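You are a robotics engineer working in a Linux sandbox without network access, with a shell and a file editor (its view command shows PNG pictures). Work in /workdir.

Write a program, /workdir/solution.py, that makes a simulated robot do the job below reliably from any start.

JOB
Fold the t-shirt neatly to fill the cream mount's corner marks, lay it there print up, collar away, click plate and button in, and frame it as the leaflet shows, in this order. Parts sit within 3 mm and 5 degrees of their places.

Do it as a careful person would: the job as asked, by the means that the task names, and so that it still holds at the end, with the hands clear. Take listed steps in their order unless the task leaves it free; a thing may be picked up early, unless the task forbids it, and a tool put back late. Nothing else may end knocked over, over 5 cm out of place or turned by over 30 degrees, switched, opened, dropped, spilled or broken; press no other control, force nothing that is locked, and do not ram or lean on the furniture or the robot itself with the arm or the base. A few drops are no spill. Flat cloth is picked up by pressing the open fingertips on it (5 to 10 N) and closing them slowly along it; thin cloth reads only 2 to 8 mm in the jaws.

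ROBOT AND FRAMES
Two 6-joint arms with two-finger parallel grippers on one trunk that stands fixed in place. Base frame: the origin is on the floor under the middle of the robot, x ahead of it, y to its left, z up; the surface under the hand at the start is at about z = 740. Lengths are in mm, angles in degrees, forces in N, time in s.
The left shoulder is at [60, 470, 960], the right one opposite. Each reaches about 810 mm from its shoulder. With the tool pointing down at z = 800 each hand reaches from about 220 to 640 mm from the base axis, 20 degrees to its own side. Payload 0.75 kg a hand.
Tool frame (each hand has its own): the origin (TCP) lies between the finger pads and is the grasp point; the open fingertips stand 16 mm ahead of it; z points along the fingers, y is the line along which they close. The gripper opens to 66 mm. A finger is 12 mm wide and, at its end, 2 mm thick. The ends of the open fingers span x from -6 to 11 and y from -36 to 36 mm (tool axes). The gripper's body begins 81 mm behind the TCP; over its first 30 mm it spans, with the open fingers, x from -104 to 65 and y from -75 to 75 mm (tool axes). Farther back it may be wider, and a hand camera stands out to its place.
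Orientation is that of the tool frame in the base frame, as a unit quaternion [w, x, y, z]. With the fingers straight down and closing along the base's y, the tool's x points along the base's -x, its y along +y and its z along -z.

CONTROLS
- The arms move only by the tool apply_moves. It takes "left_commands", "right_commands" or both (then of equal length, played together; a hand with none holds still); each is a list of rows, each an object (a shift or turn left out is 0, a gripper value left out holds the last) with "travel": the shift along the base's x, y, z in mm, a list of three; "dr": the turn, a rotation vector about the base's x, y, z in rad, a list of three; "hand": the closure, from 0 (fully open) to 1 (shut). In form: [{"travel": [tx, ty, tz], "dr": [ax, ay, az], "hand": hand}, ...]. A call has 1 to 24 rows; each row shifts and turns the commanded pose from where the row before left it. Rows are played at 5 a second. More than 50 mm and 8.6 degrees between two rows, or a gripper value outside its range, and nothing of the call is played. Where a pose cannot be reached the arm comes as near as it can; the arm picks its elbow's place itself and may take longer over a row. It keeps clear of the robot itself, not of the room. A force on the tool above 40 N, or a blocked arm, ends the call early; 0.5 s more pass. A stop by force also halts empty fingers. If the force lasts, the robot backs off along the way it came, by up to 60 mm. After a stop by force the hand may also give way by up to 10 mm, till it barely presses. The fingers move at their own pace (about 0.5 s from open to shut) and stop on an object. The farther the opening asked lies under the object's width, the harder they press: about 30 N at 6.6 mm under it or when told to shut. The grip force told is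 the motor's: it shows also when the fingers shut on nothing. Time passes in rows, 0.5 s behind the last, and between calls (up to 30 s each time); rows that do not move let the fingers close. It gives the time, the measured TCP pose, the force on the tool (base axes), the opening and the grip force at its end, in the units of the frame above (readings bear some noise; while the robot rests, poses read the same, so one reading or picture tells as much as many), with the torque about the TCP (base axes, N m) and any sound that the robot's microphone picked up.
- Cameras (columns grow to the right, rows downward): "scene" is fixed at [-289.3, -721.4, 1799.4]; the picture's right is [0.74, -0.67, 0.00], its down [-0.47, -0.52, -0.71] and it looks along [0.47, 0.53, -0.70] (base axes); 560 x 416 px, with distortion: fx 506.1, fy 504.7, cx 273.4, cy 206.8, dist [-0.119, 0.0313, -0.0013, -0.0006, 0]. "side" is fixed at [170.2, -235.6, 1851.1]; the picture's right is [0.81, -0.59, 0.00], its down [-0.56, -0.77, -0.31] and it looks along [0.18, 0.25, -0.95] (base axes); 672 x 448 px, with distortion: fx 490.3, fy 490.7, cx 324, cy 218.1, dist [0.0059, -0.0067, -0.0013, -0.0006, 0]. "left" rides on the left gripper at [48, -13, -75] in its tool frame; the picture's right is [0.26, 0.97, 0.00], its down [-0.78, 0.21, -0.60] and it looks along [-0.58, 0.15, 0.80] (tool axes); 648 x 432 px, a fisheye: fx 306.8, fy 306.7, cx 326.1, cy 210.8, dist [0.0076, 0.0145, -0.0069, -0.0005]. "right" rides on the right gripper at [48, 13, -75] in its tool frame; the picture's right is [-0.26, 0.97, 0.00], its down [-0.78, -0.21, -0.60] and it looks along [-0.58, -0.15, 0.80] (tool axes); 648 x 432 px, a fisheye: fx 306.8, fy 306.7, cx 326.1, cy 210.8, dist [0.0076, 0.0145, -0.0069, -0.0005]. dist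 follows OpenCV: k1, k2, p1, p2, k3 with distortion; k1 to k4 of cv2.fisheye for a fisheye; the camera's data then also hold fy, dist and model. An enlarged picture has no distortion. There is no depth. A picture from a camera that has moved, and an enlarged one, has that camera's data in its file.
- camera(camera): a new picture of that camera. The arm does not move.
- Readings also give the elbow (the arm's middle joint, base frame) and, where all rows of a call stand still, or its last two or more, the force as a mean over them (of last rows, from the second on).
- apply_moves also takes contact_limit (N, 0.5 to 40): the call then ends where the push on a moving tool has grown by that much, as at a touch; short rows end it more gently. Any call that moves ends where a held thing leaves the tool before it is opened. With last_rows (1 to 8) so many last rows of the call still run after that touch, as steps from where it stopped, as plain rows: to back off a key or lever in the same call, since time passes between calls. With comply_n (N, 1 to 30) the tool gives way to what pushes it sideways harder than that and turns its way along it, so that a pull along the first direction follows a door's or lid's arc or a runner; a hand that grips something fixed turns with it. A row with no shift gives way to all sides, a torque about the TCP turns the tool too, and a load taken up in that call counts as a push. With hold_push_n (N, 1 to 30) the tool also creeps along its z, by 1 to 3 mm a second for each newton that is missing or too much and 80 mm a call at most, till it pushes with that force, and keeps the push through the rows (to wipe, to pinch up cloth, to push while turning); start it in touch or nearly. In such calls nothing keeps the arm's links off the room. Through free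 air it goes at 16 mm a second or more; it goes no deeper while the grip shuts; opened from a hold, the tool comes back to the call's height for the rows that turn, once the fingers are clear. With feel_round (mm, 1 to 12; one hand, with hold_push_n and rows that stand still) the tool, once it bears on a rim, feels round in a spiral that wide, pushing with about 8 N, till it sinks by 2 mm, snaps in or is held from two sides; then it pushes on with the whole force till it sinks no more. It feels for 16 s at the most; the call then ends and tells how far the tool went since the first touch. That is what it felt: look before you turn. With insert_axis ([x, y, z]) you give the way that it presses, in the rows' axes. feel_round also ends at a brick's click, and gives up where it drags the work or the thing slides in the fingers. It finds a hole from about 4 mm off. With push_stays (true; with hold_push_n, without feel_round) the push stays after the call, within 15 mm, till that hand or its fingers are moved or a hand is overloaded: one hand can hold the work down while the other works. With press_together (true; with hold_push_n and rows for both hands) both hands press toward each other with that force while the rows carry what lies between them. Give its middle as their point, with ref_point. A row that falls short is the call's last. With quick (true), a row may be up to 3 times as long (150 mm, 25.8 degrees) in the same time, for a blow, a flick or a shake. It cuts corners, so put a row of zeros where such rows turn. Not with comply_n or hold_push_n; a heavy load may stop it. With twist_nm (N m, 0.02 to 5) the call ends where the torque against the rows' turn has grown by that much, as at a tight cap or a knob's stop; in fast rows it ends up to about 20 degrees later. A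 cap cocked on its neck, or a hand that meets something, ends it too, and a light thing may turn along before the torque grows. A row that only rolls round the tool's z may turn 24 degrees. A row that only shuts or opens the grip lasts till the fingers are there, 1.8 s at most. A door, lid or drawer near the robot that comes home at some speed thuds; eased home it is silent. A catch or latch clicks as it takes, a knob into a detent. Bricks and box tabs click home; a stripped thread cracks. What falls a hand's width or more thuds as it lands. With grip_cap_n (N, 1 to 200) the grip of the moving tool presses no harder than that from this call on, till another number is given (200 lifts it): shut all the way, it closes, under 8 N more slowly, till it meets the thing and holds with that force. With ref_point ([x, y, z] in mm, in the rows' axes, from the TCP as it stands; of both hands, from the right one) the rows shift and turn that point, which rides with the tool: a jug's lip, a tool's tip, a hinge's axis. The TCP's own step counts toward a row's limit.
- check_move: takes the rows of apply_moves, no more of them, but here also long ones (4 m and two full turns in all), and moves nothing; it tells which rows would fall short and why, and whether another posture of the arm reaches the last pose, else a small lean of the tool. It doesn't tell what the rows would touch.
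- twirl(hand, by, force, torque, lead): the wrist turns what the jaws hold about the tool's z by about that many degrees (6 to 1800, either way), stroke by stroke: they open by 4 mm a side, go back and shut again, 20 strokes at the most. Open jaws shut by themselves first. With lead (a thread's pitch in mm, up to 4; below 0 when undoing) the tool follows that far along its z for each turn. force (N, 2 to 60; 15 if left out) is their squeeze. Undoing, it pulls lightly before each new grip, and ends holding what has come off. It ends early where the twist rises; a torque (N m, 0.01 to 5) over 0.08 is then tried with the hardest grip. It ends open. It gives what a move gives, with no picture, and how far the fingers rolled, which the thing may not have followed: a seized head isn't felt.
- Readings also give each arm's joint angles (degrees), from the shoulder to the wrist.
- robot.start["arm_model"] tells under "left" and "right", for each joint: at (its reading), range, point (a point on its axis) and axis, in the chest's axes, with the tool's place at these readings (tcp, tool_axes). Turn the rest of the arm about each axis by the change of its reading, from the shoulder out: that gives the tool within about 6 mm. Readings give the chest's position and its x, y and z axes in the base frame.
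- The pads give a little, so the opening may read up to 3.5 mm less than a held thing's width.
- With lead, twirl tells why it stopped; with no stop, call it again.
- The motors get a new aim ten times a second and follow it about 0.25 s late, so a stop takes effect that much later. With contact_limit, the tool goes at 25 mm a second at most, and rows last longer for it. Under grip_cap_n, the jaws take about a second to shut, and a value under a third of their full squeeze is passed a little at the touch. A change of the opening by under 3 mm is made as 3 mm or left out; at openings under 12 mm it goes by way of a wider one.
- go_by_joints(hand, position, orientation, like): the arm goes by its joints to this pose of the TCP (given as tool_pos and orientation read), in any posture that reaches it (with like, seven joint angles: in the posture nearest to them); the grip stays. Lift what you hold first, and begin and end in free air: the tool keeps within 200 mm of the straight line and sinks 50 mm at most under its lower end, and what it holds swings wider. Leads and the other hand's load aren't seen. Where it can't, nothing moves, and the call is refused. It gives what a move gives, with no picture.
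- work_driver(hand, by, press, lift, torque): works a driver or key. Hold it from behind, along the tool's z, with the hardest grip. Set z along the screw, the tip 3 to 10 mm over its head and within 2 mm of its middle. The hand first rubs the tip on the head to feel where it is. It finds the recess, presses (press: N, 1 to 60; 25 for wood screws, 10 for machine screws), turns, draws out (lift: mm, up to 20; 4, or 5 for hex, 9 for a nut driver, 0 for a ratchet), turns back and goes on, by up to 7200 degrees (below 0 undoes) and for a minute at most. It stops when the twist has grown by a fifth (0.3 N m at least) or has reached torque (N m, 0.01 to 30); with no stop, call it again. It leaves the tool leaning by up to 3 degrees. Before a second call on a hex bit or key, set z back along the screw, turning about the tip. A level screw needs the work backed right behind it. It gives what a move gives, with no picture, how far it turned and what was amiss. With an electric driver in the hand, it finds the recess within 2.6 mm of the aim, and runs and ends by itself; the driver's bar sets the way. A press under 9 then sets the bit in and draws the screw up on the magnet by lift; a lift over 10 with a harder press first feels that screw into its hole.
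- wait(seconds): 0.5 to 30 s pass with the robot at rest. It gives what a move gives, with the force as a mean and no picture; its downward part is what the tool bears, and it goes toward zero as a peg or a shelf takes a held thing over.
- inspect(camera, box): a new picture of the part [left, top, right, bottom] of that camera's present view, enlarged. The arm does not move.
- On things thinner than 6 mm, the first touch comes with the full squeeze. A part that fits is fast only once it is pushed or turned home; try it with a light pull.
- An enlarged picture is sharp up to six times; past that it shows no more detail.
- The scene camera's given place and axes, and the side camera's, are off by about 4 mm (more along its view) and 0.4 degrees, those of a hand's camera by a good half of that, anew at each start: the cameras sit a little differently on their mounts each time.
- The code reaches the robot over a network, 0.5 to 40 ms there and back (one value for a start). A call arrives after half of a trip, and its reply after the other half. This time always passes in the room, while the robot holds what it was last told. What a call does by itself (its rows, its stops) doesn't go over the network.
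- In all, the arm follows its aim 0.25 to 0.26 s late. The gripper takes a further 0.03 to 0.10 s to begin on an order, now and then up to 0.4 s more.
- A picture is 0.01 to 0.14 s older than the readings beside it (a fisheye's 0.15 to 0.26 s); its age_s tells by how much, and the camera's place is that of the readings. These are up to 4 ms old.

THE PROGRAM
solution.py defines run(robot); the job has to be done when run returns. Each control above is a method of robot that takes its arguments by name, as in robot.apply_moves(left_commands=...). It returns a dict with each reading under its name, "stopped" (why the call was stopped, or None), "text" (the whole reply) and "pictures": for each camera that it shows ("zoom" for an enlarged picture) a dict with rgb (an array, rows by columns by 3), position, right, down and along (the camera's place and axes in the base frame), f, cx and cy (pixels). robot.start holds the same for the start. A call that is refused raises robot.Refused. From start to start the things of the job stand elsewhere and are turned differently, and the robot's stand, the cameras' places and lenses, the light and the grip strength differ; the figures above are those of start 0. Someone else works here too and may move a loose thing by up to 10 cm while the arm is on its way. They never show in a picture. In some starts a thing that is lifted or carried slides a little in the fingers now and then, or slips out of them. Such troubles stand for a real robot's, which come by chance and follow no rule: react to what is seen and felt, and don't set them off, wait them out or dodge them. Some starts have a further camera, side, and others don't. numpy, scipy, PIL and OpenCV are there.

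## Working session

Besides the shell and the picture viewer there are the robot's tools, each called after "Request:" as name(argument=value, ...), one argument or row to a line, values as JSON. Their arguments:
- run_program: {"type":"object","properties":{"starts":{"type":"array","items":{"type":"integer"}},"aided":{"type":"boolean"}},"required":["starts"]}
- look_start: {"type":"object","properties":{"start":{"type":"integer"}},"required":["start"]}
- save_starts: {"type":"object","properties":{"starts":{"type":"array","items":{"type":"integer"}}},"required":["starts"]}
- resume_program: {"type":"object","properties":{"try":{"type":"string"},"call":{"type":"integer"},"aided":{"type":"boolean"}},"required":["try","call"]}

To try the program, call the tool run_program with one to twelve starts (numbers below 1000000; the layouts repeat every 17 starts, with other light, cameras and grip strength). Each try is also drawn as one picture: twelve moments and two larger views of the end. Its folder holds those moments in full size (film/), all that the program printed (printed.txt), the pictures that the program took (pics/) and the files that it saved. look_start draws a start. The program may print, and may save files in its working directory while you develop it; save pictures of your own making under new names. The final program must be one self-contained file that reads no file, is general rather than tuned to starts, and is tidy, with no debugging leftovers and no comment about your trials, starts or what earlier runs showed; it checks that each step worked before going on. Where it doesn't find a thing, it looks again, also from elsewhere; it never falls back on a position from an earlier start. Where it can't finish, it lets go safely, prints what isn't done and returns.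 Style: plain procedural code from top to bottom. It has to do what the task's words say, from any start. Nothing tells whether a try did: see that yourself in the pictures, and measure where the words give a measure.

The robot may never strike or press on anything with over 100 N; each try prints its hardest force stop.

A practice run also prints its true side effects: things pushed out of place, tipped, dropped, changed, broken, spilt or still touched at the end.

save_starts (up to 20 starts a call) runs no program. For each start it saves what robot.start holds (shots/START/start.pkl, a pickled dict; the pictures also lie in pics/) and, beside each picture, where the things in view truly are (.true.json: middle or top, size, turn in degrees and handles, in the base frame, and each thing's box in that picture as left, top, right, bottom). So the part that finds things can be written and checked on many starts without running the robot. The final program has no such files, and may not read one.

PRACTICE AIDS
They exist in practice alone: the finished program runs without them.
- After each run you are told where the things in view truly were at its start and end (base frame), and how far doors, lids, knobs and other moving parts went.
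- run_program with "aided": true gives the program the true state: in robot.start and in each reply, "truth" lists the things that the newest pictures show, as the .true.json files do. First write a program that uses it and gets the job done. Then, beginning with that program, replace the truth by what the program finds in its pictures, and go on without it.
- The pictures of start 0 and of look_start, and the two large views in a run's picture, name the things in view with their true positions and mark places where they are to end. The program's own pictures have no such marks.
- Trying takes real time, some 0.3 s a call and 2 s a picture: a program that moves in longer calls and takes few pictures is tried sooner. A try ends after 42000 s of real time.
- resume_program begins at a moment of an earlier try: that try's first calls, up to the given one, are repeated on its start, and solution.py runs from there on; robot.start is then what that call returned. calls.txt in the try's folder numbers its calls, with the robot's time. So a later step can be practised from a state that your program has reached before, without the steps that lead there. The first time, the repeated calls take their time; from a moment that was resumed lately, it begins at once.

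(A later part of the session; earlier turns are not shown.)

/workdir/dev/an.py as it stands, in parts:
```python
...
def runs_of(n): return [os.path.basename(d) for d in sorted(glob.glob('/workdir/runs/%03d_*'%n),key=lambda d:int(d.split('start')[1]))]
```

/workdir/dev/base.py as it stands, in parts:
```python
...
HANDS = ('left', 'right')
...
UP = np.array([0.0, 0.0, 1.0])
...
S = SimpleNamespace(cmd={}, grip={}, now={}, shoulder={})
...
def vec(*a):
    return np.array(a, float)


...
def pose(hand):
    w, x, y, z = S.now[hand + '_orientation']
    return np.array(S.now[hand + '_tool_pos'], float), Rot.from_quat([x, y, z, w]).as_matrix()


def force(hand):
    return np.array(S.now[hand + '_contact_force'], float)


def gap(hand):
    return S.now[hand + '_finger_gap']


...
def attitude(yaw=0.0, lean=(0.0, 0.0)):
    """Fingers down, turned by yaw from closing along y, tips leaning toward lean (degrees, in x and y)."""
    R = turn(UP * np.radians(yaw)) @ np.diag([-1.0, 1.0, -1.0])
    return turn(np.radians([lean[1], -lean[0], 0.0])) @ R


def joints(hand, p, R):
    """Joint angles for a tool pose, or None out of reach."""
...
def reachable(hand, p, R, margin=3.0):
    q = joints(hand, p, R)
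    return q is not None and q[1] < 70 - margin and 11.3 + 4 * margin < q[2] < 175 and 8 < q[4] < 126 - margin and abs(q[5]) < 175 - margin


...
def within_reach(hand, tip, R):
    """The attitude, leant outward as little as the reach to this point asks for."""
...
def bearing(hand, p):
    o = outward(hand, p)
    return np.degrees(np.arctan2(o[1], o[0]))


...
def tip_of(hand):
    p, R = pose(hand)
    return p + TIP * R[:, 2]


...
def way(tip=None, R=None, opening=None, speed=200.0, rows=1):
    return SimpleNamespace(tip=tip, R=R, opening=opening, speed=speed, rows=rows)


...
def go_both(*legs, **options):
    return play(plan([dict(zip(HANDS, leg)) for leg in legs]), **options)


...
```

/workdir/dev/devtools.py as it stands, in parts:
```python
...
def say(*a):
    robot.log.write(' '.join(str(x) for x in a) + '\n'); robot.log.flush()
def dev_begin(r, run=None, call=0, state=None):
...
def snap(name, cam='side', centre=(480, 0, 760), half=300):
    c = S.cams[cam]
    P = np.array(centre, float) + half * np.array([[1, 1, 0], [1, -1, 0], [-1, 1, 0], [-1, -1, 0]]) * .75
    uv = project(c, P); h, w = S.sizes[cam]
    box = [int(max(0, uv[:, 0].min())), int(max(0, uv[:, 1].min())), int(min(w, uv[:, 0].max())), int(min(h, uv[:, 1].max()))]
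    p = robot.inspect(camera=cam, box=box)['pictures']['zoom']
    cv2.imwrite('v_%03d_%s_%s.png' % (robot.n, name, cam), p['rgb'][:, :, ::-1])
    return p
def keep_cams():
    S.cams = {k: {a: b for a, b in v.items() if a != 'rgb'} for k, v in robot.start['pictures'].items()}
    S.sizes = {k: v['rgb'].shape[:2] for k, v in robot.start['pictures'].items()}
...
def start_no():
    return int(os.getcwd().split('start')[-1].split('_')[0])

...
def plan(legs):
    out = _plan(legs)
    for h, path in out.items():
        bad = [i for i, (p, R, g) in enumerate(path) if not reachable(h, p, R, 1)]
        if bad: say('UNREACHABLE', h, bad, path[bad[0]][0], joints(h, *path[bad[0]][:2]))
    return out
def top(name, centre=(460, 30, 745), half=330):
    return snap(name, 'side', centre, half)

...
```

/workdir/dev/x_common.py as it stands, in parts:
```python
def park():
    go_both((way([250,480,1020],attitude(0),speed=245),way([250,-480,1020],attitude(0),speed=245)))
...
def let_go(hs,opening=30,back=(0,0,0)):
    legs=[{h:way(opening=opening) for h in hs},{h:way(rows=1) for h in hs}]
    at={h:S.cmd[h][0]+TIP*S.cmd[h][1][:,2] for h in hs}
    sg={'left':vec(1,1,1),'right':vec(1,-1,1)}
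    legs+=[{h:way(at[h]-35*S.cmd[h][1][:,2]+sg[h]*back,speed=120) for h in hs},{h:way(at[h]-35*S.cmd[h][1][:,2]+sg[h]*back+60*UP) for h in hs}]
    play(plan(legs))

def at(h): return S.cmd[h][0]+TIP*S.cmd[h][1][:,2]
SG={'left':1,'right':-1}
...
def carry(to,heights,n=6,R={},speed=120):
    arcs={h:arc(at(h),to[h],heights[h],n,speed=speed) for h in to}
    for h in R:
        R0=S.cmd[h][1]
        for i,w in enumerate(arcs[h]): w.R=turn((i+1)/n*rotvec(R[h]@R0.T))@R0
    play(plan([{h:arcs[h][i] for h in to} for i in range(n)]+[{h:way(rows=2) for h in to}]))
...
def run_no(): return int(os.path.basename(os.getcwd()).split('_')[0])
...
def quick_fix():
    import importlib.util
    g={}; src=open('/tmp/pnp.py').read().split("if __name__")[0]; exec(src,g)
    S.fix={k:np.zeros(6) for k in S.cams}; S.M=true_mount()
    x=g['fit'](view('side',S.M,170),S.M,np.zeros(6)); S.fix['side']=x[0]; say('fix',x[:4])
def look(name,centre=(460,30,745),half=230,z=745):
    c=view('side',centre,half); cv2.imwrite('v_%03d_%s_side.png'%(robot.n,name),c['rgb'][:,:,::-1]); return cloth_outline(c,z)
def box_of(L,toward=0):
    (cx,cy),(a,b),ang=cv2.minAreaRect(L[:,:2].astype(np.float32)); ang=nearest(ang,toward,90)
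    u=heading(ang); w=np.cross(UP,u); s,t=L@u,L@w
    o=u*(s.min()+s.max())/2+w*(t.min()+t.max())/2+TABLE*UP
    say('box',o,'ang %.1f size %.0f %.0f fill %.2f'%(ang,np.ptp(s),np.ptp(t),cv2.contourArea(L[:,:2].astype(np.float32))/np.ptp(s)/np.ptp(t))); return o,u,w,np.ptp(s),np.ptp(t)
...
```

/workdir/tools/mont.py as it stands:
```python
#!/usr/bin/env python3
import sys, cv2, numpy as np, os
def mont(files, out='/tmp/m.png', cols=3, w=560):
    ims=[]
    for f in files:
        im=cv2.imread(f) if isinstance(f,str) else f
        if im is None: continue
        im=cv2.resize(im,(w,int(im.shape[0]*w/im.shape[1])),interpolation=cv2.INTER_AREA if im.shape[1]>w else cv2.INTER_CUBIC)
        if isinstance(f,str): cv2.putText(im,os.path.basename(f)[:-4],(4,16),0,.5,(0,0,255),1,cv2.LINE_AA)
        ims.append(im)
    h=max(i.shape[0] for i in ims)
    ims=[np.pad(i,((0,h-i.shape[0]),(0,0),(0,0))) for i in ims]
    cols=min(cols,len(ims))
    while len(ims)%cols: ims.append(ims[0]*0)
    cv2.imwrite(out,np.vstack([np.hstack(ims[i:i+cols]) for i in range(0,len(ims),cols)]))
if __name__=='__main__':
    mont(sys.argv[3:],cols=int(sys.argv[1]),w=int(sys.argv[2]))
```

View /tmp/m.png

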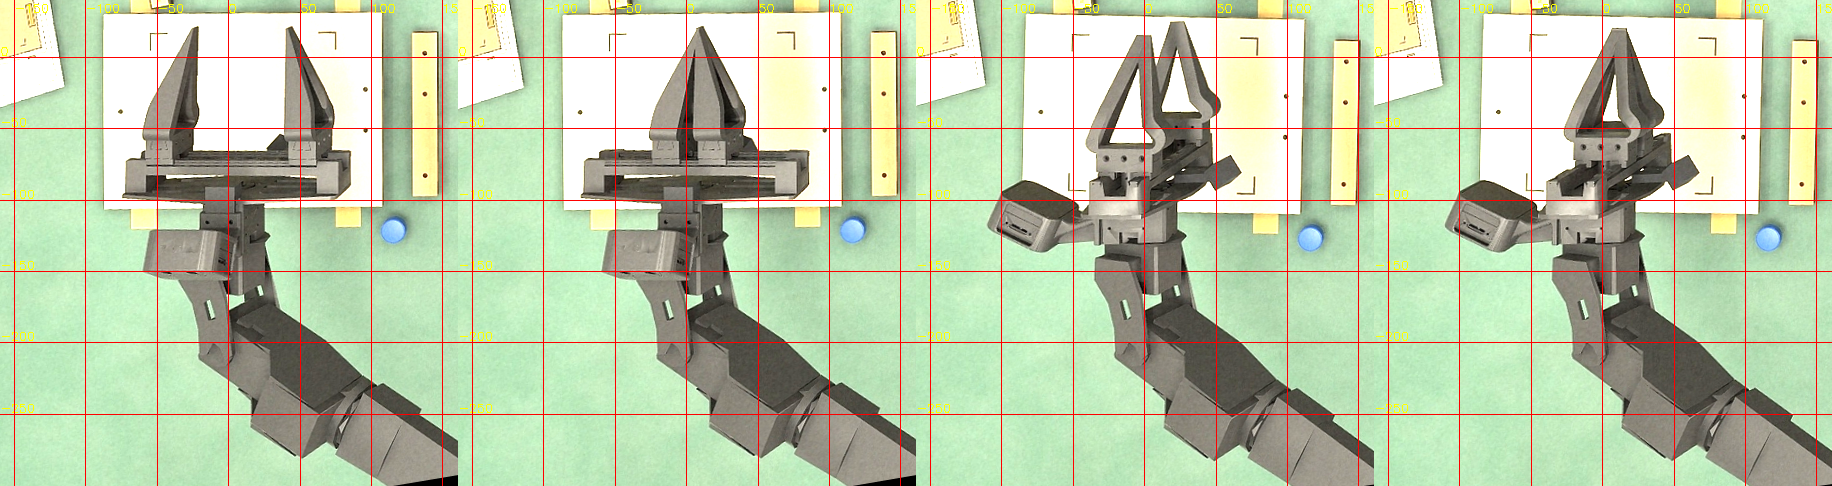

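```bash
cd /workdir; cat >> dev/devtools.py <<'E'
def body_points(p, R, g):
    op = 33 * (1 - g); P = []
    for lo, hi in (((-25, -77, -100), (25, 77, -65)), ((-110, -27, -135), (-45, 27, -92)), ((42, -25, -92), (67, 25, -68)), ((-35, -35, -230), (35, 35, -100)), ((-27, -op - 26, -62), (27, op + 26, -50)), ((-6, -op - 2, 14), (8, op + 2, 16))):
        P.append(np.stack(np.meshgrid(*[np.linspace(a, b, max(2, int((b - a) / 14) + 1)) for a, b in zip(lo, hi)]), -1).reshape(-1, 3))
    return np.vstack(P) @ R.T + p
_play = play
def play(paths, **o):
    from scipy.spatial import cKDTree
    worst = 999
    for i in range(max(len(v) for v in paths.values())):
        st = [paths[h][min(i, len(paths[h]) - 1)] if h in paths else (*S.cmd[h], S.grip[h]) for h in HANDS]
        if np.linalg.norm(st[0][0] - st[1][0]) < 330:
            d = cKDTree(body_points(*st[0])).query(body_points(*st[1]))[0].min()
            if d < worst: worst, k = d, i
    if worst < 25: say('CLOSE', round(worst), 'row', k)
    return _play(paths, **o)
E
cat >> dev/x_common.py <<'E'
def nip(T,opening=24,push=7,z=12,steps=2):
    R={h:within_reach(h,P,Rh) for h,(P,Rh) in T.items()}
    play(plan([{h:way(T[h][0]+60*UP,R[h],opening,speed=245) for h in T},{h:way(T[h][0]+(z+12)*UP) for h in T},{h:way(T[h][0]+z*UP,speed=60) for h in T}]))
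    play(plan([{h:way(rows=4) for h in T}]),hold_push_n=push)
    play(plan([{h:way(opening=12,rows=steps) for h in T},{h:way(opening=0) for h in T}]),hold_push_n=push)
    say('nip',[(h,T[h][0],tip_of(h),gap(h)) for h in T])
E
cat > /tmp/e.py <<'E'
def run(r):
    dev_begin(r,'011_start188',29,28); quick_fix(); v=run_no()-20
    o,u,w,a,b=box_of(look('strip')); o=o-u*a/2
    def P(s,d,h,z=0): return o+u*s+w*d*SG[h]+UP*z
    hs=HANDS
    if v==0:
        d=b/2-22; nip({h:(P(19,d,h),attitude(-SG[h]*90,(0,-SG[h]*35))) for h in HANDS},22)
    elif v==1:
        d=b/2-22; nip({h:(P(12,d,h),attitude(0,(SG[h]*28,0))) for h in HANDS},24)
    elif v==2:
        hs=['right']; d=0; nip({'right':(P(12,0,'right'),attitude(0))},50,steps=4)
    elif v==3:
        hs=['right']; d=0; nip({'right':(P(19,0,'right'),attitude(90))},22)
    go_both(*[[way(at(h)+[-10,0,40]) if h in hs else way() for h in HANDS]]); snap('lift','scene',P(40,0,'left'),130)
    carry({h:P(a-35-70,d,h,35) for h in hs},{h:115 for h in hs},8,speed=180,R={h:attitude(0,(10,-SG[h]*30)) for h in hs} if v==1 else {})
    top('held'); let_go(hs,26,(8,8*(v<2),0))
    park(); box_of(look('packet',z=755)); snap('packet','scene',P(a*.6,0,'left'),170)
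E
cat dev/x_common.py /tmp/e.py | tools/b
```

```text
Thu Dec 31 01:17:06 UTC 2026
```

Request:
resume_program(
  try="011_start188",
  call=29,
)

```text
start 188: the program ran to its end; ended at 110 s after 13 calls; force stops 0; side effects: none; picture: runs/020_start188/film.png
truly, at the start (base frame, mm): yellow baby t-shirt middle [513.0, 73.0, 763.0], its own corners (two of the hem, then the upper outer ends) [[569.0, 24.0, 775.0], [417.0, 22.0, 742.0], [499.0, 168.0, 741.0], [588.0, 41.0, 767.0]], the middle of its top edge [579.0, 28.0, 742.0], 25% lying open; open box frame middle [546.0, 376.0, 764.0], turned -80.0 degrees; keepsake plate middle [593.0, -114.0, 748.0], turned -100.0 degrees; keepsake button middle [363.0, -365.0, 748.0], turned 170.0 degrees; peg holder middle [333.0, -253.0, 744.0], turned -90.0 degrees
truly, at the end (base frame, mm): yellow baby t-shirt middle [502.0, 20.0, 754.0], its own corners (two of the hem, then the upper outer ends) [[537.0, 21.0, 766.0], [549.0, 26.0, 773.0], [512.0, 45.0, 760.0], [525.0, -12.0, 756.0]], the middle of its top edge [610.0, 23.0, 742.0], 28% lying open; open box frame middle [546.0, 376.0, 764.0], turned -80.0 degrees; keepsake plate middle [421.0, -448.0, 748.0], turned 178.0 degrees; keepsake button middle [363.0, -365.0, 748.0], turned 170.0 degrees; peg holder middle [333.0, -253.0, 744.0], turned -90.0 degrees
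```

Request:
resume_program(
  try="011_start188",
  call=29,
)

```text
start 188: the program ran to its end; ended at 109 s after 13 calls; force stops 0; side effects: none; picture: runs/021_start188/film.png
truly, at the start (base frame, mm): yellow baby t-shirt middle [513.0, 73.0, 763.0], its own corners (two of the hem, then the upper outer ends) [[569.0, 24.0, 775.0], [417.0, 22.0, 742.0], [499.0, 168.0, 741.0], [588.0, 41.0, 767.0]], the middle of its top edge [579.0, 28.0, 742.0], 25% lying open; open box frame middle [546.0, 376.0, 764.0], turned -80.0 degrees; keepsake plate middle [593.0, -114.0, 748.0], turned -100.0 degrees; keepsake button middle [363.0, -365.0, 748.0], turned 170.0 degrees; peg holder middle [333.0, -253.0, 744.0], turned -90.0 degrees
truly, at the end (base frame, mm): yellow baby t-shirt middle [494.0, 14.0, 753.0], its own corners (two of the hem, then the upper outer ends) [[458.0, -62.0, 769.0], [511.0, 15.0, 763.0], [518.0, 43.0, 776.0], [532.0, -6.0, 755.0]], the middle of its top edge [616.0, 28.0, 742.0], 32% lying open; open box frame middle [546.0, 376.0, 764.0], turned -80.0 degrees; keepsake plate middle [421.0, -448.0, 748.0], turned 178.0 degrees; keepsake button middle [363.0, -365.0, 748.0], turned 170.0 degrees; peg holder middle [333.0, -253.0, 744.0], turned -90.0 degrees
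```

Request:
resume_program(
  try="011_start188",
  call=29,
)

```text
start 188: the program ran to its end; ended at 106 s after 13 calls; force stops 0; side effects: none; picture: runs/022_start188/film.png
truly, at the start (base frame, mm): yellow baby t-shirt middle [513.0, 73.0, 763.0], its own corners (two of the hem, then the upper outer ends) [[569.0, 24.0, 775.0], [417.0, 22.0, 742.0], [499.0, 168.0, 741.0], [588.0, 41.0, 767.0]], the middle of its top edge [579.0, 28.0, 742.0], 25% lying open; open box frame middle [546.0, 376.0, 764.0], turned -80.0 degrees; keepsake plate middle [593.0, -114.0, 748.0], turned -100.0 degrees; keepsake button middle [363.0, -365.0, 748.0], turned 170.0 degrees; peg holder middle [333.0, -253.0, 744.0], turned -90.0 degrees
truly, at the end (base frame, mm): yellow baby t-shirt middle [515.0, 20.0, 755.0], its own corners (two of the hem, then the upper outer ends) [[580.0, 16.0, 772.0], [539.0, 28.0, 791.0], [521.0, 45.0, 756.0], [530.0, -9.0, 755.0]], the middle of its top edge [613.0, 27.0, 742.0], 26% lying open; open box frame middle [546.0, 376.0, 764.0], turned -80.0 degrees; keepsake plate middle [421.0, -448.0, 748.0], turned 178.0 degrees; keepsake button middle [363.0, -365.0, 748.0], turned 170.0 degrees; peg holder middle [333.0, -253.0, 744.0], turned -90.0 degrees
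```

Request:
resume_program(
  try="011_start188",
  call=29,
)

```text
start 188: the program ran to its end; ended at 111 s after 13 calls; force stops 0; side effects: none; picture: runs/023_start188/film.png
truly, at the start (base frame, mm): yellow baby t-shirt middle [513.0, 73.0, 763.0], its own corners (two of the hem, then the upper outer ends) [[569.0, 24.0, 775.0], [417.0, 22.0, 742.0], [499.0, 168.0, 741.0], [588.0, 41.0, 767.0]], the middle of its top edge [579.0, 28.0, 742.0], 25% lying open; open box frame middle [546.0, 376.0, 764.0], turned -80.0 degrees; keepsake plate middle [593.0, -114.0, 748.0], turned -100.0 degrees; keepsake button middle [363.0, -365.0, 748.0], turned 170.0 degrees; peg holder middle [333.0, -253.0, 744.0], turned -90.0 degrees
truly, at the end (base frame, mm): yellow baby t-shirt middle [493.0, 26.0, 755.0], its own corners (two of the hem, then the upper outer ends) [[531.0, 18.0, 778.0], [514.0, 59.0, 778.0], [510.0, 45.0, 762.0], [521.0, -10.0, 755.0]], the middle of its top edge [610.0, 25.0, 742.0], 31% lying open; open box frame middle [546.0, 376.0, 764.0], turned -80.0 degrees; keepsake plate middle [421.0, -448.0, 748.0], turned 178.0 degrees; keepsake button middle [363.0, -365.0, 748.0], turned 170.0 degrees; peg holder middle [333.0, -253.0, 744.0], turned -90.0 degrees
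```

```bash
cd /workdir; W=170 tools/l 20,21,22,23 '*' '^shirt\|inspect\|^fix\|^box.*349'; tools/v 20,21,22,23 lift,held,packet 4 400
```

```text
== 020_start188
#32 {left: 14, right: 14} real 8.7/11 t=92.2 | l [304.9, 86.2, 760.7] F[-9.4, 15.9, 18.4] gap 23.4 | r [308.9, -53.4, 760.7] F[-7.5, -13.2, 17.3] gap 20.9
#33 {left: 4, right: 4, hold_push_n: 7} real 10.1/21 t=93.6 | l [304.4, 86.2, 760.7] F[-2.6, 5.9, 10.0] gap 22.8 | r [308.8, -53.0, 760.7] F[-2.0, -6.2, 10.3] gap 21.4
#34 {left: 3, right: 3, hold_push_n: 7} real 44.2/65 t=99.9 | l [302.1, 83.7, 760.6] F[-6.2, 10.4, 13.8] gap 1.6 | r [313.2, -52.7, 760.5] F[-1.7, -5.0, 6.9] gap 1.6
nip [(left, ([309.9, 70.7, 740. ]), ([302. , 74.7, 747.4]), 1.6), (right, ([311.3, -31. , 740. ]), ([313.4, -43.8, 747.2]), 1.6)]
#35 {left: 2, right: 2} real 6.4/72 t=100.8 | l [297.3, 84.9, 789.9] F[4.8, -5.6, -7.5] gap 1.6 | r [300.1, -52.8, 787.3] F[5.7, 7.2, -6.3] gap 1.6
#37 {left: 18, right: 18} real 30.6/103 t=105.0 | l [531.8, 82.4, 777.9] F[-14.5, 7.5, 4.0] gap 1.6 | r [524.6, -35.3, 777.2] F[-16.5, -10.6, 4.3] gap 1.6
#39 {left: 6, right: 6} real 15.5/119 t=107.0 | l [540.1, 111.6, 850.0] F[-1.7, 1.4, -4.9] gap 25.6 | r [533.2, -63.4, 846.9] F[-1.4, -0.9, -4.8] gap 25.6
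#40 {left: 12, right: 12} real 4.1/123 t=110.0 | l [257.3, 476.3, 1034.9] F[4.8, 0.3, 3.1] gap 25.6 | r [248.5, -474.1, 1035.0] F[3.3, 1.1, 1.6] gap 25.6
box [516.5 22.5 740. ] ang 0.0 size 211 141 fill 0.92
== 021_start188
CLOSE 9 row 11
#32 {left: 13, right: 13} real 10.6/12 t=92.4 | l [290.7, 79.1, 759.0] F[-5.6, 13.4, 12.0] gap 23.3 | r [308.3, -44.0, 759.8] F[-11.3, -15.4, 10.9] gap 24.2
CLOSE 9 row 0
#33 {left: 4, right: 4, hold_push_n: 7} real 9.0/21 t=93.7 | l [290.7, 79.1, 759.0] F[-3.9, 10.6, 9.9] gap 23.4 | r [308.4, -43.8, 759.9] F[-10.9, -14.9, 11.8] gap 24.2
CLOSE 21 row 0
#34 {left: 3, right: 3, hold_push_n: 7} real 61.5/83 t=100.2 | l [290.6, 73.4, 758.9] F[-3.7, 5.4, 11.1] gap 1.6 | r [308.9, -38.6, 759.1] F[4.8, 3.3, 10.5] gap 1.8
nip [(left, ([302.9, 70.6, 740. ]), ([298.1, 73.7, 744.7]), 1.6), (right, ([304.3, -31.1, 740. ]), ([301. , -38.7, 745.2]), 1.8)]
CLOSE 16 row 0
#35 {left: 2, right: 2} real 9.5/92 t=101.2 | l [284.5, 74.8, 785.5] F[3.4, -9.3, -6.2] gap 1.6 | r [296.7, -43.6, 778.4] F[10.5, 11.8, -5.9] gap 1.8
CLOSE 1 row 7
#37 {left: 18, right: 18} real 28.4/121 t=104.5 | l [446.5, 79.0, 889.7] F[0.2, -0.3, -0.3] gap 0.0 | r [450.4, -38.3, 886.4] F[2.4, 1.3, 0.2] gap 1.8 [stopped in row 10 
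CLOSE 9 row 0
#39 {left: 6, right: 6} real 10.9/133 t=106.5 | l [443.5, 95.2, 969.0] F[-1.0, 0.2, -4.5] gap 26.0 | r [461.7, -54.6, 976.3] F[-13.0, -10.1, -5.3] gap 25.9
#40 {left: 10, right: 10} real 2.9/136 t=109.0 | l [254.0, 476.3, 1046.9] F[5.0, -0.2, 3.8] gap 26.0 | r [253.9, -474.7, 1048.2] F[5.0, 0.9, 3.8] gap 25.9
box [516.5 8.6 740. ] ang 4.9 size 226 170 fill 0.81
== 022_start188
#32 {right: 14} real 6.6/8 t=92.0 | r [301.9, 9.0, 761.8] F[-5.7, -11.1, 9.2] gap 49.7
#33 {right: 4, hold_push_n: 7} real 8.4/17 t=93.3 | r [302.2, 10.2, 761.5] F[-3.6, -9.6, 10.8] gap 49.7
#34 {right: 5, hold_push_n: 7} real 15.3/32 t=95.2 | r [302.6, 13.6, 761.2] F[-1.0, -3.3, 10.1] gap 4.0
nip [(right, ([303.6, 19.8, 740. ]), ([302.3, 13.5, 745.2]), 4.0)]
#35 {left: 2, right: 2} real 7.5/39 t=96.1 | l [244.5, 478.7, 1025.5] F[0.7, -1.4, -3.0] gap 16.3 | r [293.5, 7.3, 777.5] F[8.3, 14.6, -5.5] gap 3.9
#37 {right: 18} real 33.8/74 t=100.3 | r [525.0, 19.4, 780.4] F[3.8, 4.8, 4.4] gap 3.7
#39 {right: 6} real 25.5/101 t=102.7 | r [521.1, 4.0, 842.1] F[-1.8, -0.9, -5.9] gap 25.7
#40 {left: 13, right: 13} real 6.3/107 t=105.8 | l [245.0, 479.1, 1026.6] F[1.4, -1.6, -1.3] gap 16.3 | r [250.6, -479.2, 1031.8] F[6.0, 0.8, 3.6] gap 25.7
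box [528.4 21.8 740. ] ang 3.9 size 192 144 fill 0.90
== 023_start188
#32 {right: 14} real 6.8/9 t=92.1 | r [307.6, 9.1, 760.9] F[-6.6, -12.2, 9.1] gap 22.1
#33 {right: 4, hold_push_n: 7} real 9.3/18 t=93.4 | r [308.0, 10.3, 760.6] F[-5.6, -12.6, 11.1] gap 22.0
#34 {right: 3, hold_push_n: 7} real 58.6/77 t=99.7 | r [311.2, 11.3, 761.0] F[-3.0, -5.9, 9.5] gap 4.0
nip [(right, ([310.6, 19.9, 740. ]), ([311.3, 10.9, 745. ]), 4.0)]
#35 {left: 2, right: 2} real 7.5/84 t=100.7 | l [244.9, 478.8, 1026.1] F[0.7, -0.9, -2.6] gap 16.3 | r [299.4, 8.4, 779.2] F[8.5, 14.7, -4.8] gap 3.7
#37 {right: 18} real 32.7/117 t=104.8 | r [522.2, 21.7, 779.9] F[4.8, 6.1, 2.9] gap 3.7
#39 {right: 6} real 21.1/139 t=107.3 | r [517.7, 8.0, 844.8] F[-1.3, -1.0, -5.9] gap 25.7
#40 {left: 13, right: 13} real 5.8/145 t=110.4 | l [245.2, 479.1, 1027.0] F[1.5, -0.9, -1.6] gap 16.3 | r [248.0, -476.7, 1033.5] F[4.8, 0.1, 2.8] gap 25.7
box [502.9 24.1 740. ] ang 0.4 size 238 141 fill 0.88
```

View /tmp/m.png

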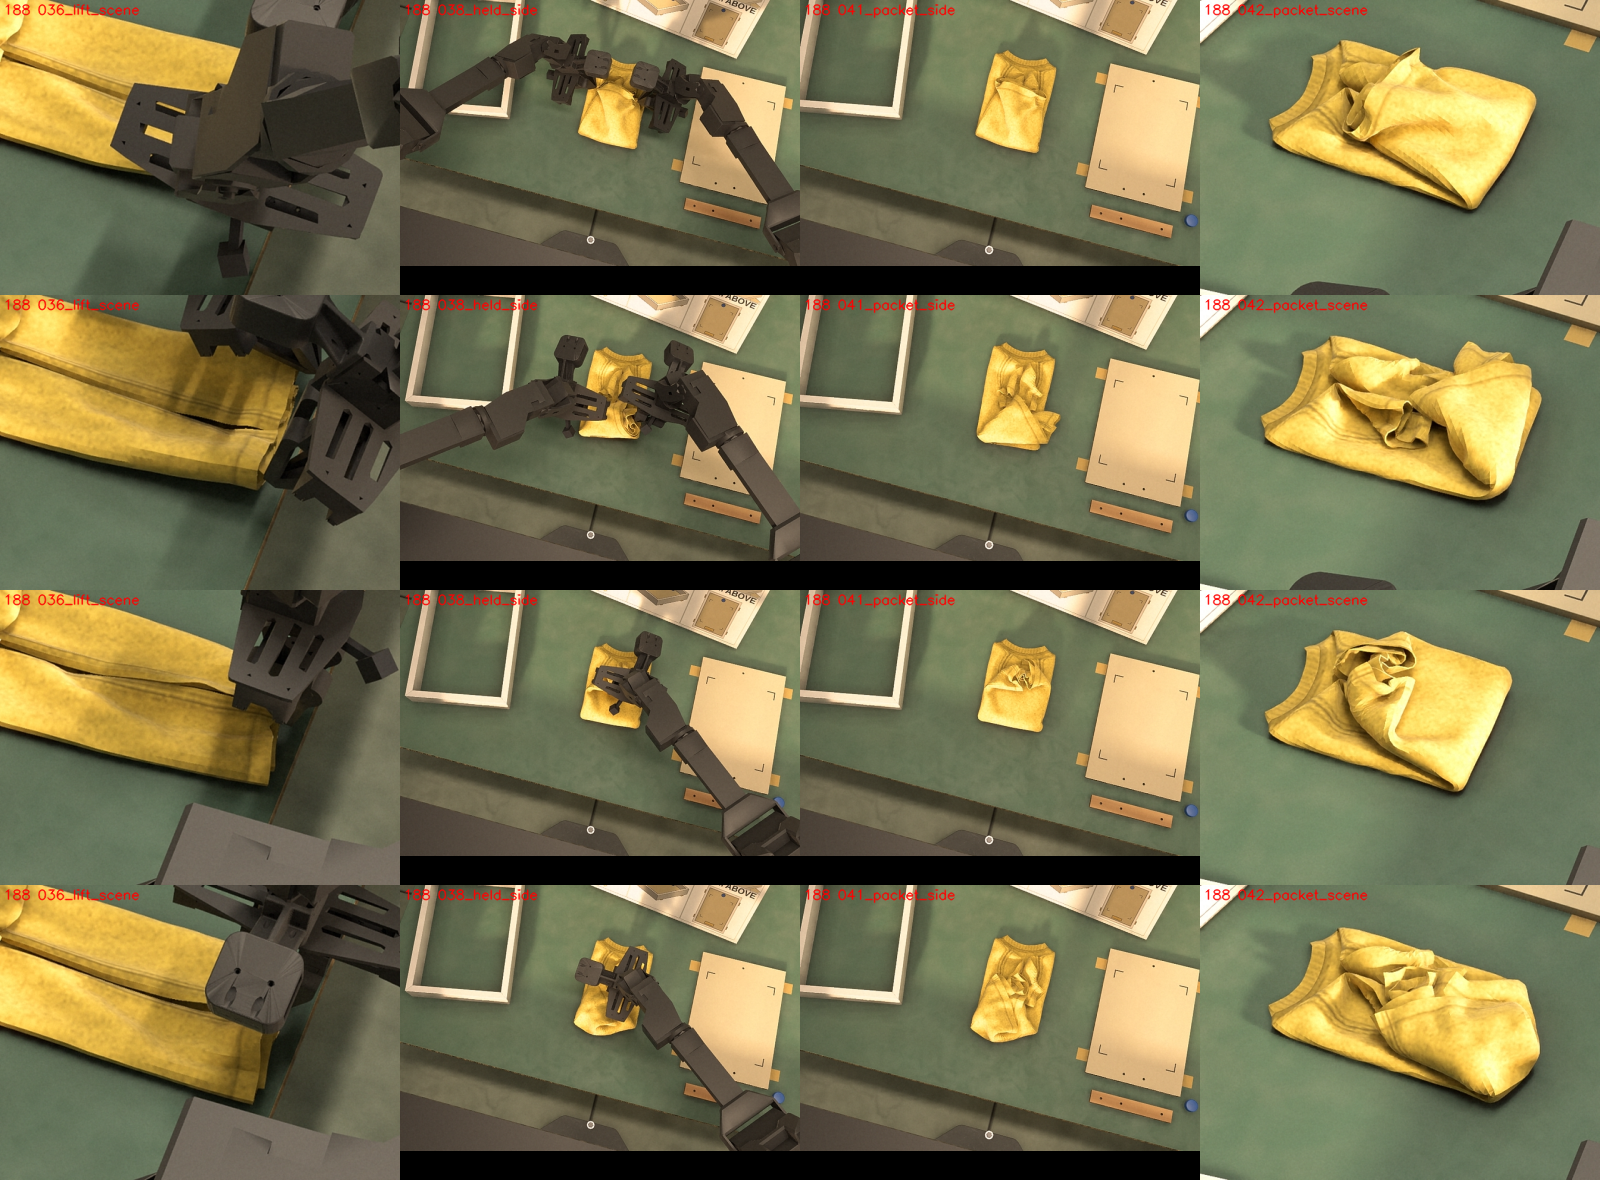

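```bash
cd /workdir; cat > /tmp/e.py <<'E'
def run(r):
    dev_begin(r); keep_cams(); park(); rs=np.random.RandomState(start_no()); data=[]
    def rnd(h):
        while True:
            P=vec(rs.uniform(250,560),SG[h]*rs.uniform(160,520),rs.uniform(850,980)); 
            R=within_reach(h,P,attitude(bearing(h,P)+rs.uniform(-50,50),rs.uniform(-12,12,2)))
            if reachable(h,P-16*R[:,2],R) and joints(h,P-16*R[:,2],R)[4]>20: return P,R
    def rec(legs):
        paths=plan(legs); q0={h:joints(h,*S.cmd[h]) for h in HANDS}; rep=play(paths)
        data.append({h:(np.array([q0[h]]+[joints(h,p,R) for p,R,g in paths[h]]),np.array(S.now[h+'_joint angles']),S.cmd[h],pose(h),force(h),rep['stopped'] or 'out of reach' in rep['text']) for h in HANDS})
    for i in range(22):
        T={h:rnd(h) for h in HANDS}
        rec([{h:way(*T[h],speed=245) for h in HANDS}])
        if i%3==0: rec([{h:way(rows=3) for h in HANDS}])
        rec([{h:way(at(h)-[0,0,30],speed=70) for h in HANDS}])
        for k in range(2): rec([{h:way(at(h)+rs.normal(0,5,3)) for h in HANDS}])
    pickle.dump(data,open('fr.pkl','wb'))
E
cat dev/x_common.py /tmp/e.py | tools/b
```

```text
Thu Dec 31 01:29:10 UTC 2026
```

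Request:
run_program(
  starts=[1,18,3,9],
  aided=true,
)

```text
start 1: the program ran to its end; ended at 113 s after 97 calls; force stops 0; side effects: none; picture: runs/024_start1/film.png
truly, at the start (base frame, mm): yellow baby t-shirt middle [513.0, 73.0, 763.0], its own corners (two of the hem, then the upper outer ends) [[569.0, 24.0, 775.0], [417.0, 22.0, 742.0], [499.0, 168.0, 741.0], [588.0, 41.0, 767.0]], the middle of its top edge [579.0, 28.0, 742.0], 25% lying open; open box frame middle [546.0, 376.0, 764.0], turned -80.0 degrees; keepsake plate middle [593.0, -114.0, 748.0], turned -100.0 degrees; keepsake button middle [363.0, -365.0, 748.0], turned 170.0 degrees; peg holder middle [333.0, -253.0, 744.0], turned -90.0 degrees
truly, at the end (base frame, mm): yellow baby t-shirt middle [513.0, 73.0, 763.0], its own corners (two of the hem, then the upper outer ends) [[569.0, 24.0, 775.0], [417.0, 22.0, 742.0], [499.0, 168.0, 741.0], [588.0, 41.0, 767.0]], the middle of its top edge [579.0, 28.0, 742.0], 25% lying open; open box frame middle [546.0, 376.0, 764.0], turned -80.0 degrees; keepsake plate middle [593.0, -114.0, 748.0], turned -100.0 degrees; keepsake button middle [363.0, -365.0, 748.0], turned 170.0 degrees; peg holder middle [333.0, -253.0, 744.0], turned -90.0 degrees; leaflet middle [815.0, -32.0, 873.0], turned -99.0 degrees

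start 18: the program ran to its end; ended at 114 s after 97 calls; force stops 0; side effects: none; picture: runs/024_start18/film.png
truly, at the start (base frame, mm): yellow baby t-shirt middle [513.0, 73.0, 763.0], its own corners (two of the hem, then the upper outer ends) [[569.0, 24.0, 775.0], [417.0, 23.0, 742.0], [499.0, 169.0, 741.0], [588.0, 41.0, 767.0]], the middle of its top edge [579.0, 28.0, 742.0], 25% lying open; open box frame middle [546.0, 377.0, 764.0], turned -80.0 degrees; keepsake plate middle [593.0, -114.0, 748.0], turned -100.0 degrees; keepsake button middle [363.0, -364.0, 748.0], turned 170.0 degrees; peg holder middle [333.0, -252.0, 744.0], turned -90.0 degrees
truly, at the end (base frame, mm): yellow baby t-shirt middle [513.0, 73.0, 763.0], its own corners (two of the hem, then the upper outer ends) [[569.0, 24.0, 775.0], [417.0, 23.0, 742.0], [499.0, 169.0, 741.0], [588.0, 41.0, 767.0]], the middle of its top edge [579.0, 28.0, 742.0], 25% lying open; open box frame middle [546.0, 377.0, 764.0], turned -80.0 degrees; keepsake plate middle [593.0, -114.0, 748.0], turned -100.0 degrees; keepsake button middle [363.0, -364.0, 748.0], turned 170.0 degrees; peg holder middle [333.0, -252.0, 744.0], turned -90.0 degrees; leaflet middle [815.0, -32.0, 873.0], turned -99.0 degrees

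start 3: the program ran to its end; ended at 114 s after 97 calls; force stops 0; side effects: none; picture: runs/024_start3/film.png
truly, at the start (base frame, mm): yellow baby t-shirt middle [463.0, 123.0, 763.0], its own corners (two of the hem, then the upper outer ends) [[519.0, 74.0, 775.0], [367.0, 72.0, 742.0], [449.0, 218.0, 741.0], [538.0, 91.0, 767.0]], the middle of its top edge [529.0, 78.0, 742.0], 25% lying open; open box frame middle [541.0, 405.0, 764.0], turned -4.0 degrees; keepsake plate middle [396.0, -79.0, 749.0], turned 90.0 degrees; keepsake button middle [275.0, -337.0, 748.0], turned -88.0 degrees; peg holder middle [283.0, -203.0, 744.0], turned -90.0 degrees
truly, at the end (base frame, mm): yellow baby t-shirt middle [463.0, 123.0, 763.0], its own corners (two of the hem, then the upper outer ends) [[519.0, 74.0, 775.0], [367.0, 72.0, 742.0], [449.0, 218.0, 741.0], [538.0, 91.0, 767.0]], the middle of its top edge [529.0, 78.0, 742.0], 25% lying open; open box frame middle [541.0, 405.0, 764.0], turned -4.0 degrees; keepsake plate middle [396.0, -79.0, 749.0], turned 90.0 degrees; keepsake button middle [275.0, -337.0, 748.0], turned -88.0 degrees; peg holder middle [283.0, -203.0, 744.0], turned -90.0 degrees

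start 9: the program ran to its end; ended at 116 s after 97 calls; force stops 0; side effects: none; picture: runs/024_start9/film.png
truly, at the start (base frame, mm): yellow baby t-shirt middle [558.0, 34.0, 763.0], its own corners (two of the hem, then the upper outer ends) [[622.0, -3.0, 775.0], [474.0, -34.0, 742.0], [525.0, 126.0, 741.0], [638.0, 18.0, 767.0]], the middle of its top edge [632.0, 3.0, 742.0], 25% lying open; open box frame middle [482.0, 337.0, 764.0], turned 70.0 degrees; keepsake plate middle [387.0, -53.0, 748.0], turned -170.0 degrees; keepsake button middle [286.0, -380.0, 748.0], turned -54.0 degrees; peg holder middle [333.0, -253.0, 744.0], turned -90.0 degrees
truly, at the end (base frame, mm): yellow baby t-shirt middle [558.0, 34.0, 763.0], its own corners (two of the hem, then the upper outer ends) [[622.0, -3.0, 775.0], [474.0, -34.0, 742.0], [525.0, 126.0, 741.0], [638.0, 18.0, 767.0]], the middle of its top edge [632.0, 3.0, 742.0], 25% lying open; open box frame middle [482.0, 337.0, 764.0], turned 70.0 degrees; keepsake plate middle [387.0, -53.0, 748.0], turned -170.0 degrees; keepsake button middle [286.0, -380.0, 748.0], turned -54.0 degrees; peg holder middle [333.0, -253.0, 744.0], turned -90.0 degrees
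```

```bash
cd /workdir; cat > /tmp/f.py <<'E'
exec(open('/workdir/dev/an.py').read())
np.set_printoptions(precision=2)
W=300; ims=[]
for run in runs_of(24):
    D=pickle.load(open(f'/workdir/runs/{run}/fr.pkl','rb'))
    for h in HANDS:
        E=np.array([joints(h,*d[h][3])-d[h][0][-1] for d in D]); dq=np.array([d[h][0][-1]-d[h][0][max(0,len(d[h][0])-4)] for d in D])
        ep=np.array([d[h][3][0]-d[h][2][0] for d in D])
        print(run,h,'cut',sum(bool(d[h][5]) for d in D),'pos err mean',ep.mean(0),'sd',ep.std(0),'q mean',E.mean(0),'sd',E.std(0))
        if run.endswith(('t1','t3')):
          for j in range(6):
            im=np.full((220,W,3),255,np.uint8); cv2.line(im,(150,0),(150,220),(200,200,200)); cv2.line(im,(0,110),(W,110),(200,200,200))
            for k in (-1,1): cv2.line(im,(0,110+60*k),(W,110+60*k),(230,230,230))
            for a,b,d in zip(dq[:,j],E[:,j],D): cv2.circle(im,(int(150+np.arcsinh(a*2)*35),int(110-b*60)),2,(0,0,255) if len(d[h][0])>4 else (255,0,0),-1)
            cv2.putText(im,f'{run[4:]} {h} q{j+1}',(3,12),0,.4,0); ims.append(im)
mont(ims,cols=6,w=W)
E
python3 /tmp/f.py
```

```text
024_start1 left cut 0 pos err mean [-1.49 -0.63  3.57] sd [2.46 1.67 3.83] q mean [ 0.26 -0.55 -0.05 -0.84  0.61  0.48] sd [0.44 0.75 0.85 0.78 0.63 0.84]
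024_start1 right cut 0 pos err mean [-1.68 -0.41  1.57] sd [2.6  2.52 4.11] q mean [-0.43 -0.41  0.19  0.93  0.45 -0.85] sd [0.39 0.65 0.76 0.39 0.66 0.53]
024_start3 left cut 0 pos err mean [-1.84  0.87  1.55] sd [1.92 2.2  4.04] q mean [ 0.5  -0.36  0.07 -0.96  0.74  0.95] sd [0.36 0.72 0.69 0.36 0.79 0.5 ]
024_start3 right cut 0 pos err mean [-3.05 -0.65  2.26] sd [2.28 2.23 3.83] q mean [-0.42 -0.66  0.29  0.93  0.63 -0.73] sd [0.38 0.78 0.81 0.46 0.76 0.61]
024_start9 left cut 0 pos err mean [-2.24  0.8   2.84] sd [2.29 2.03 3.63] q mean [ 0.58 -0.36 -0.16 -1.15  1.17  0.96] sd [0.37 0.72 0.91 0.41 0.9  0.61]
024_start9 right cut 0 pos err mean [-1.88 -1.09  2.21] sd [2.43 2.09 4.24] q mean [-0.51 -0.58  0.34  0.96  0.43 -0.87] sd [0.38 0.63 0.89 0.62 0.77 0.63]
024_start18 left cut 0 pos err mean [-2.79  0.75  4.09] sd [2.46 2.64 4.39] q mean [ 0.5  -0.86  0.13 -1.02  1.02  0.85] sd [0.43 0.89 0.84 0.57 0.83 0.84]
024_start18 right cut 0 pos err mean [-1.73 -0.58  1.9 ] sd [2.5  2.25 3.87] q mean [-0.34 -0.52  0.28  0.63  0.36 -0.39] sd [0.43 0.62 0.77 0.58 0.64 0.59]
```

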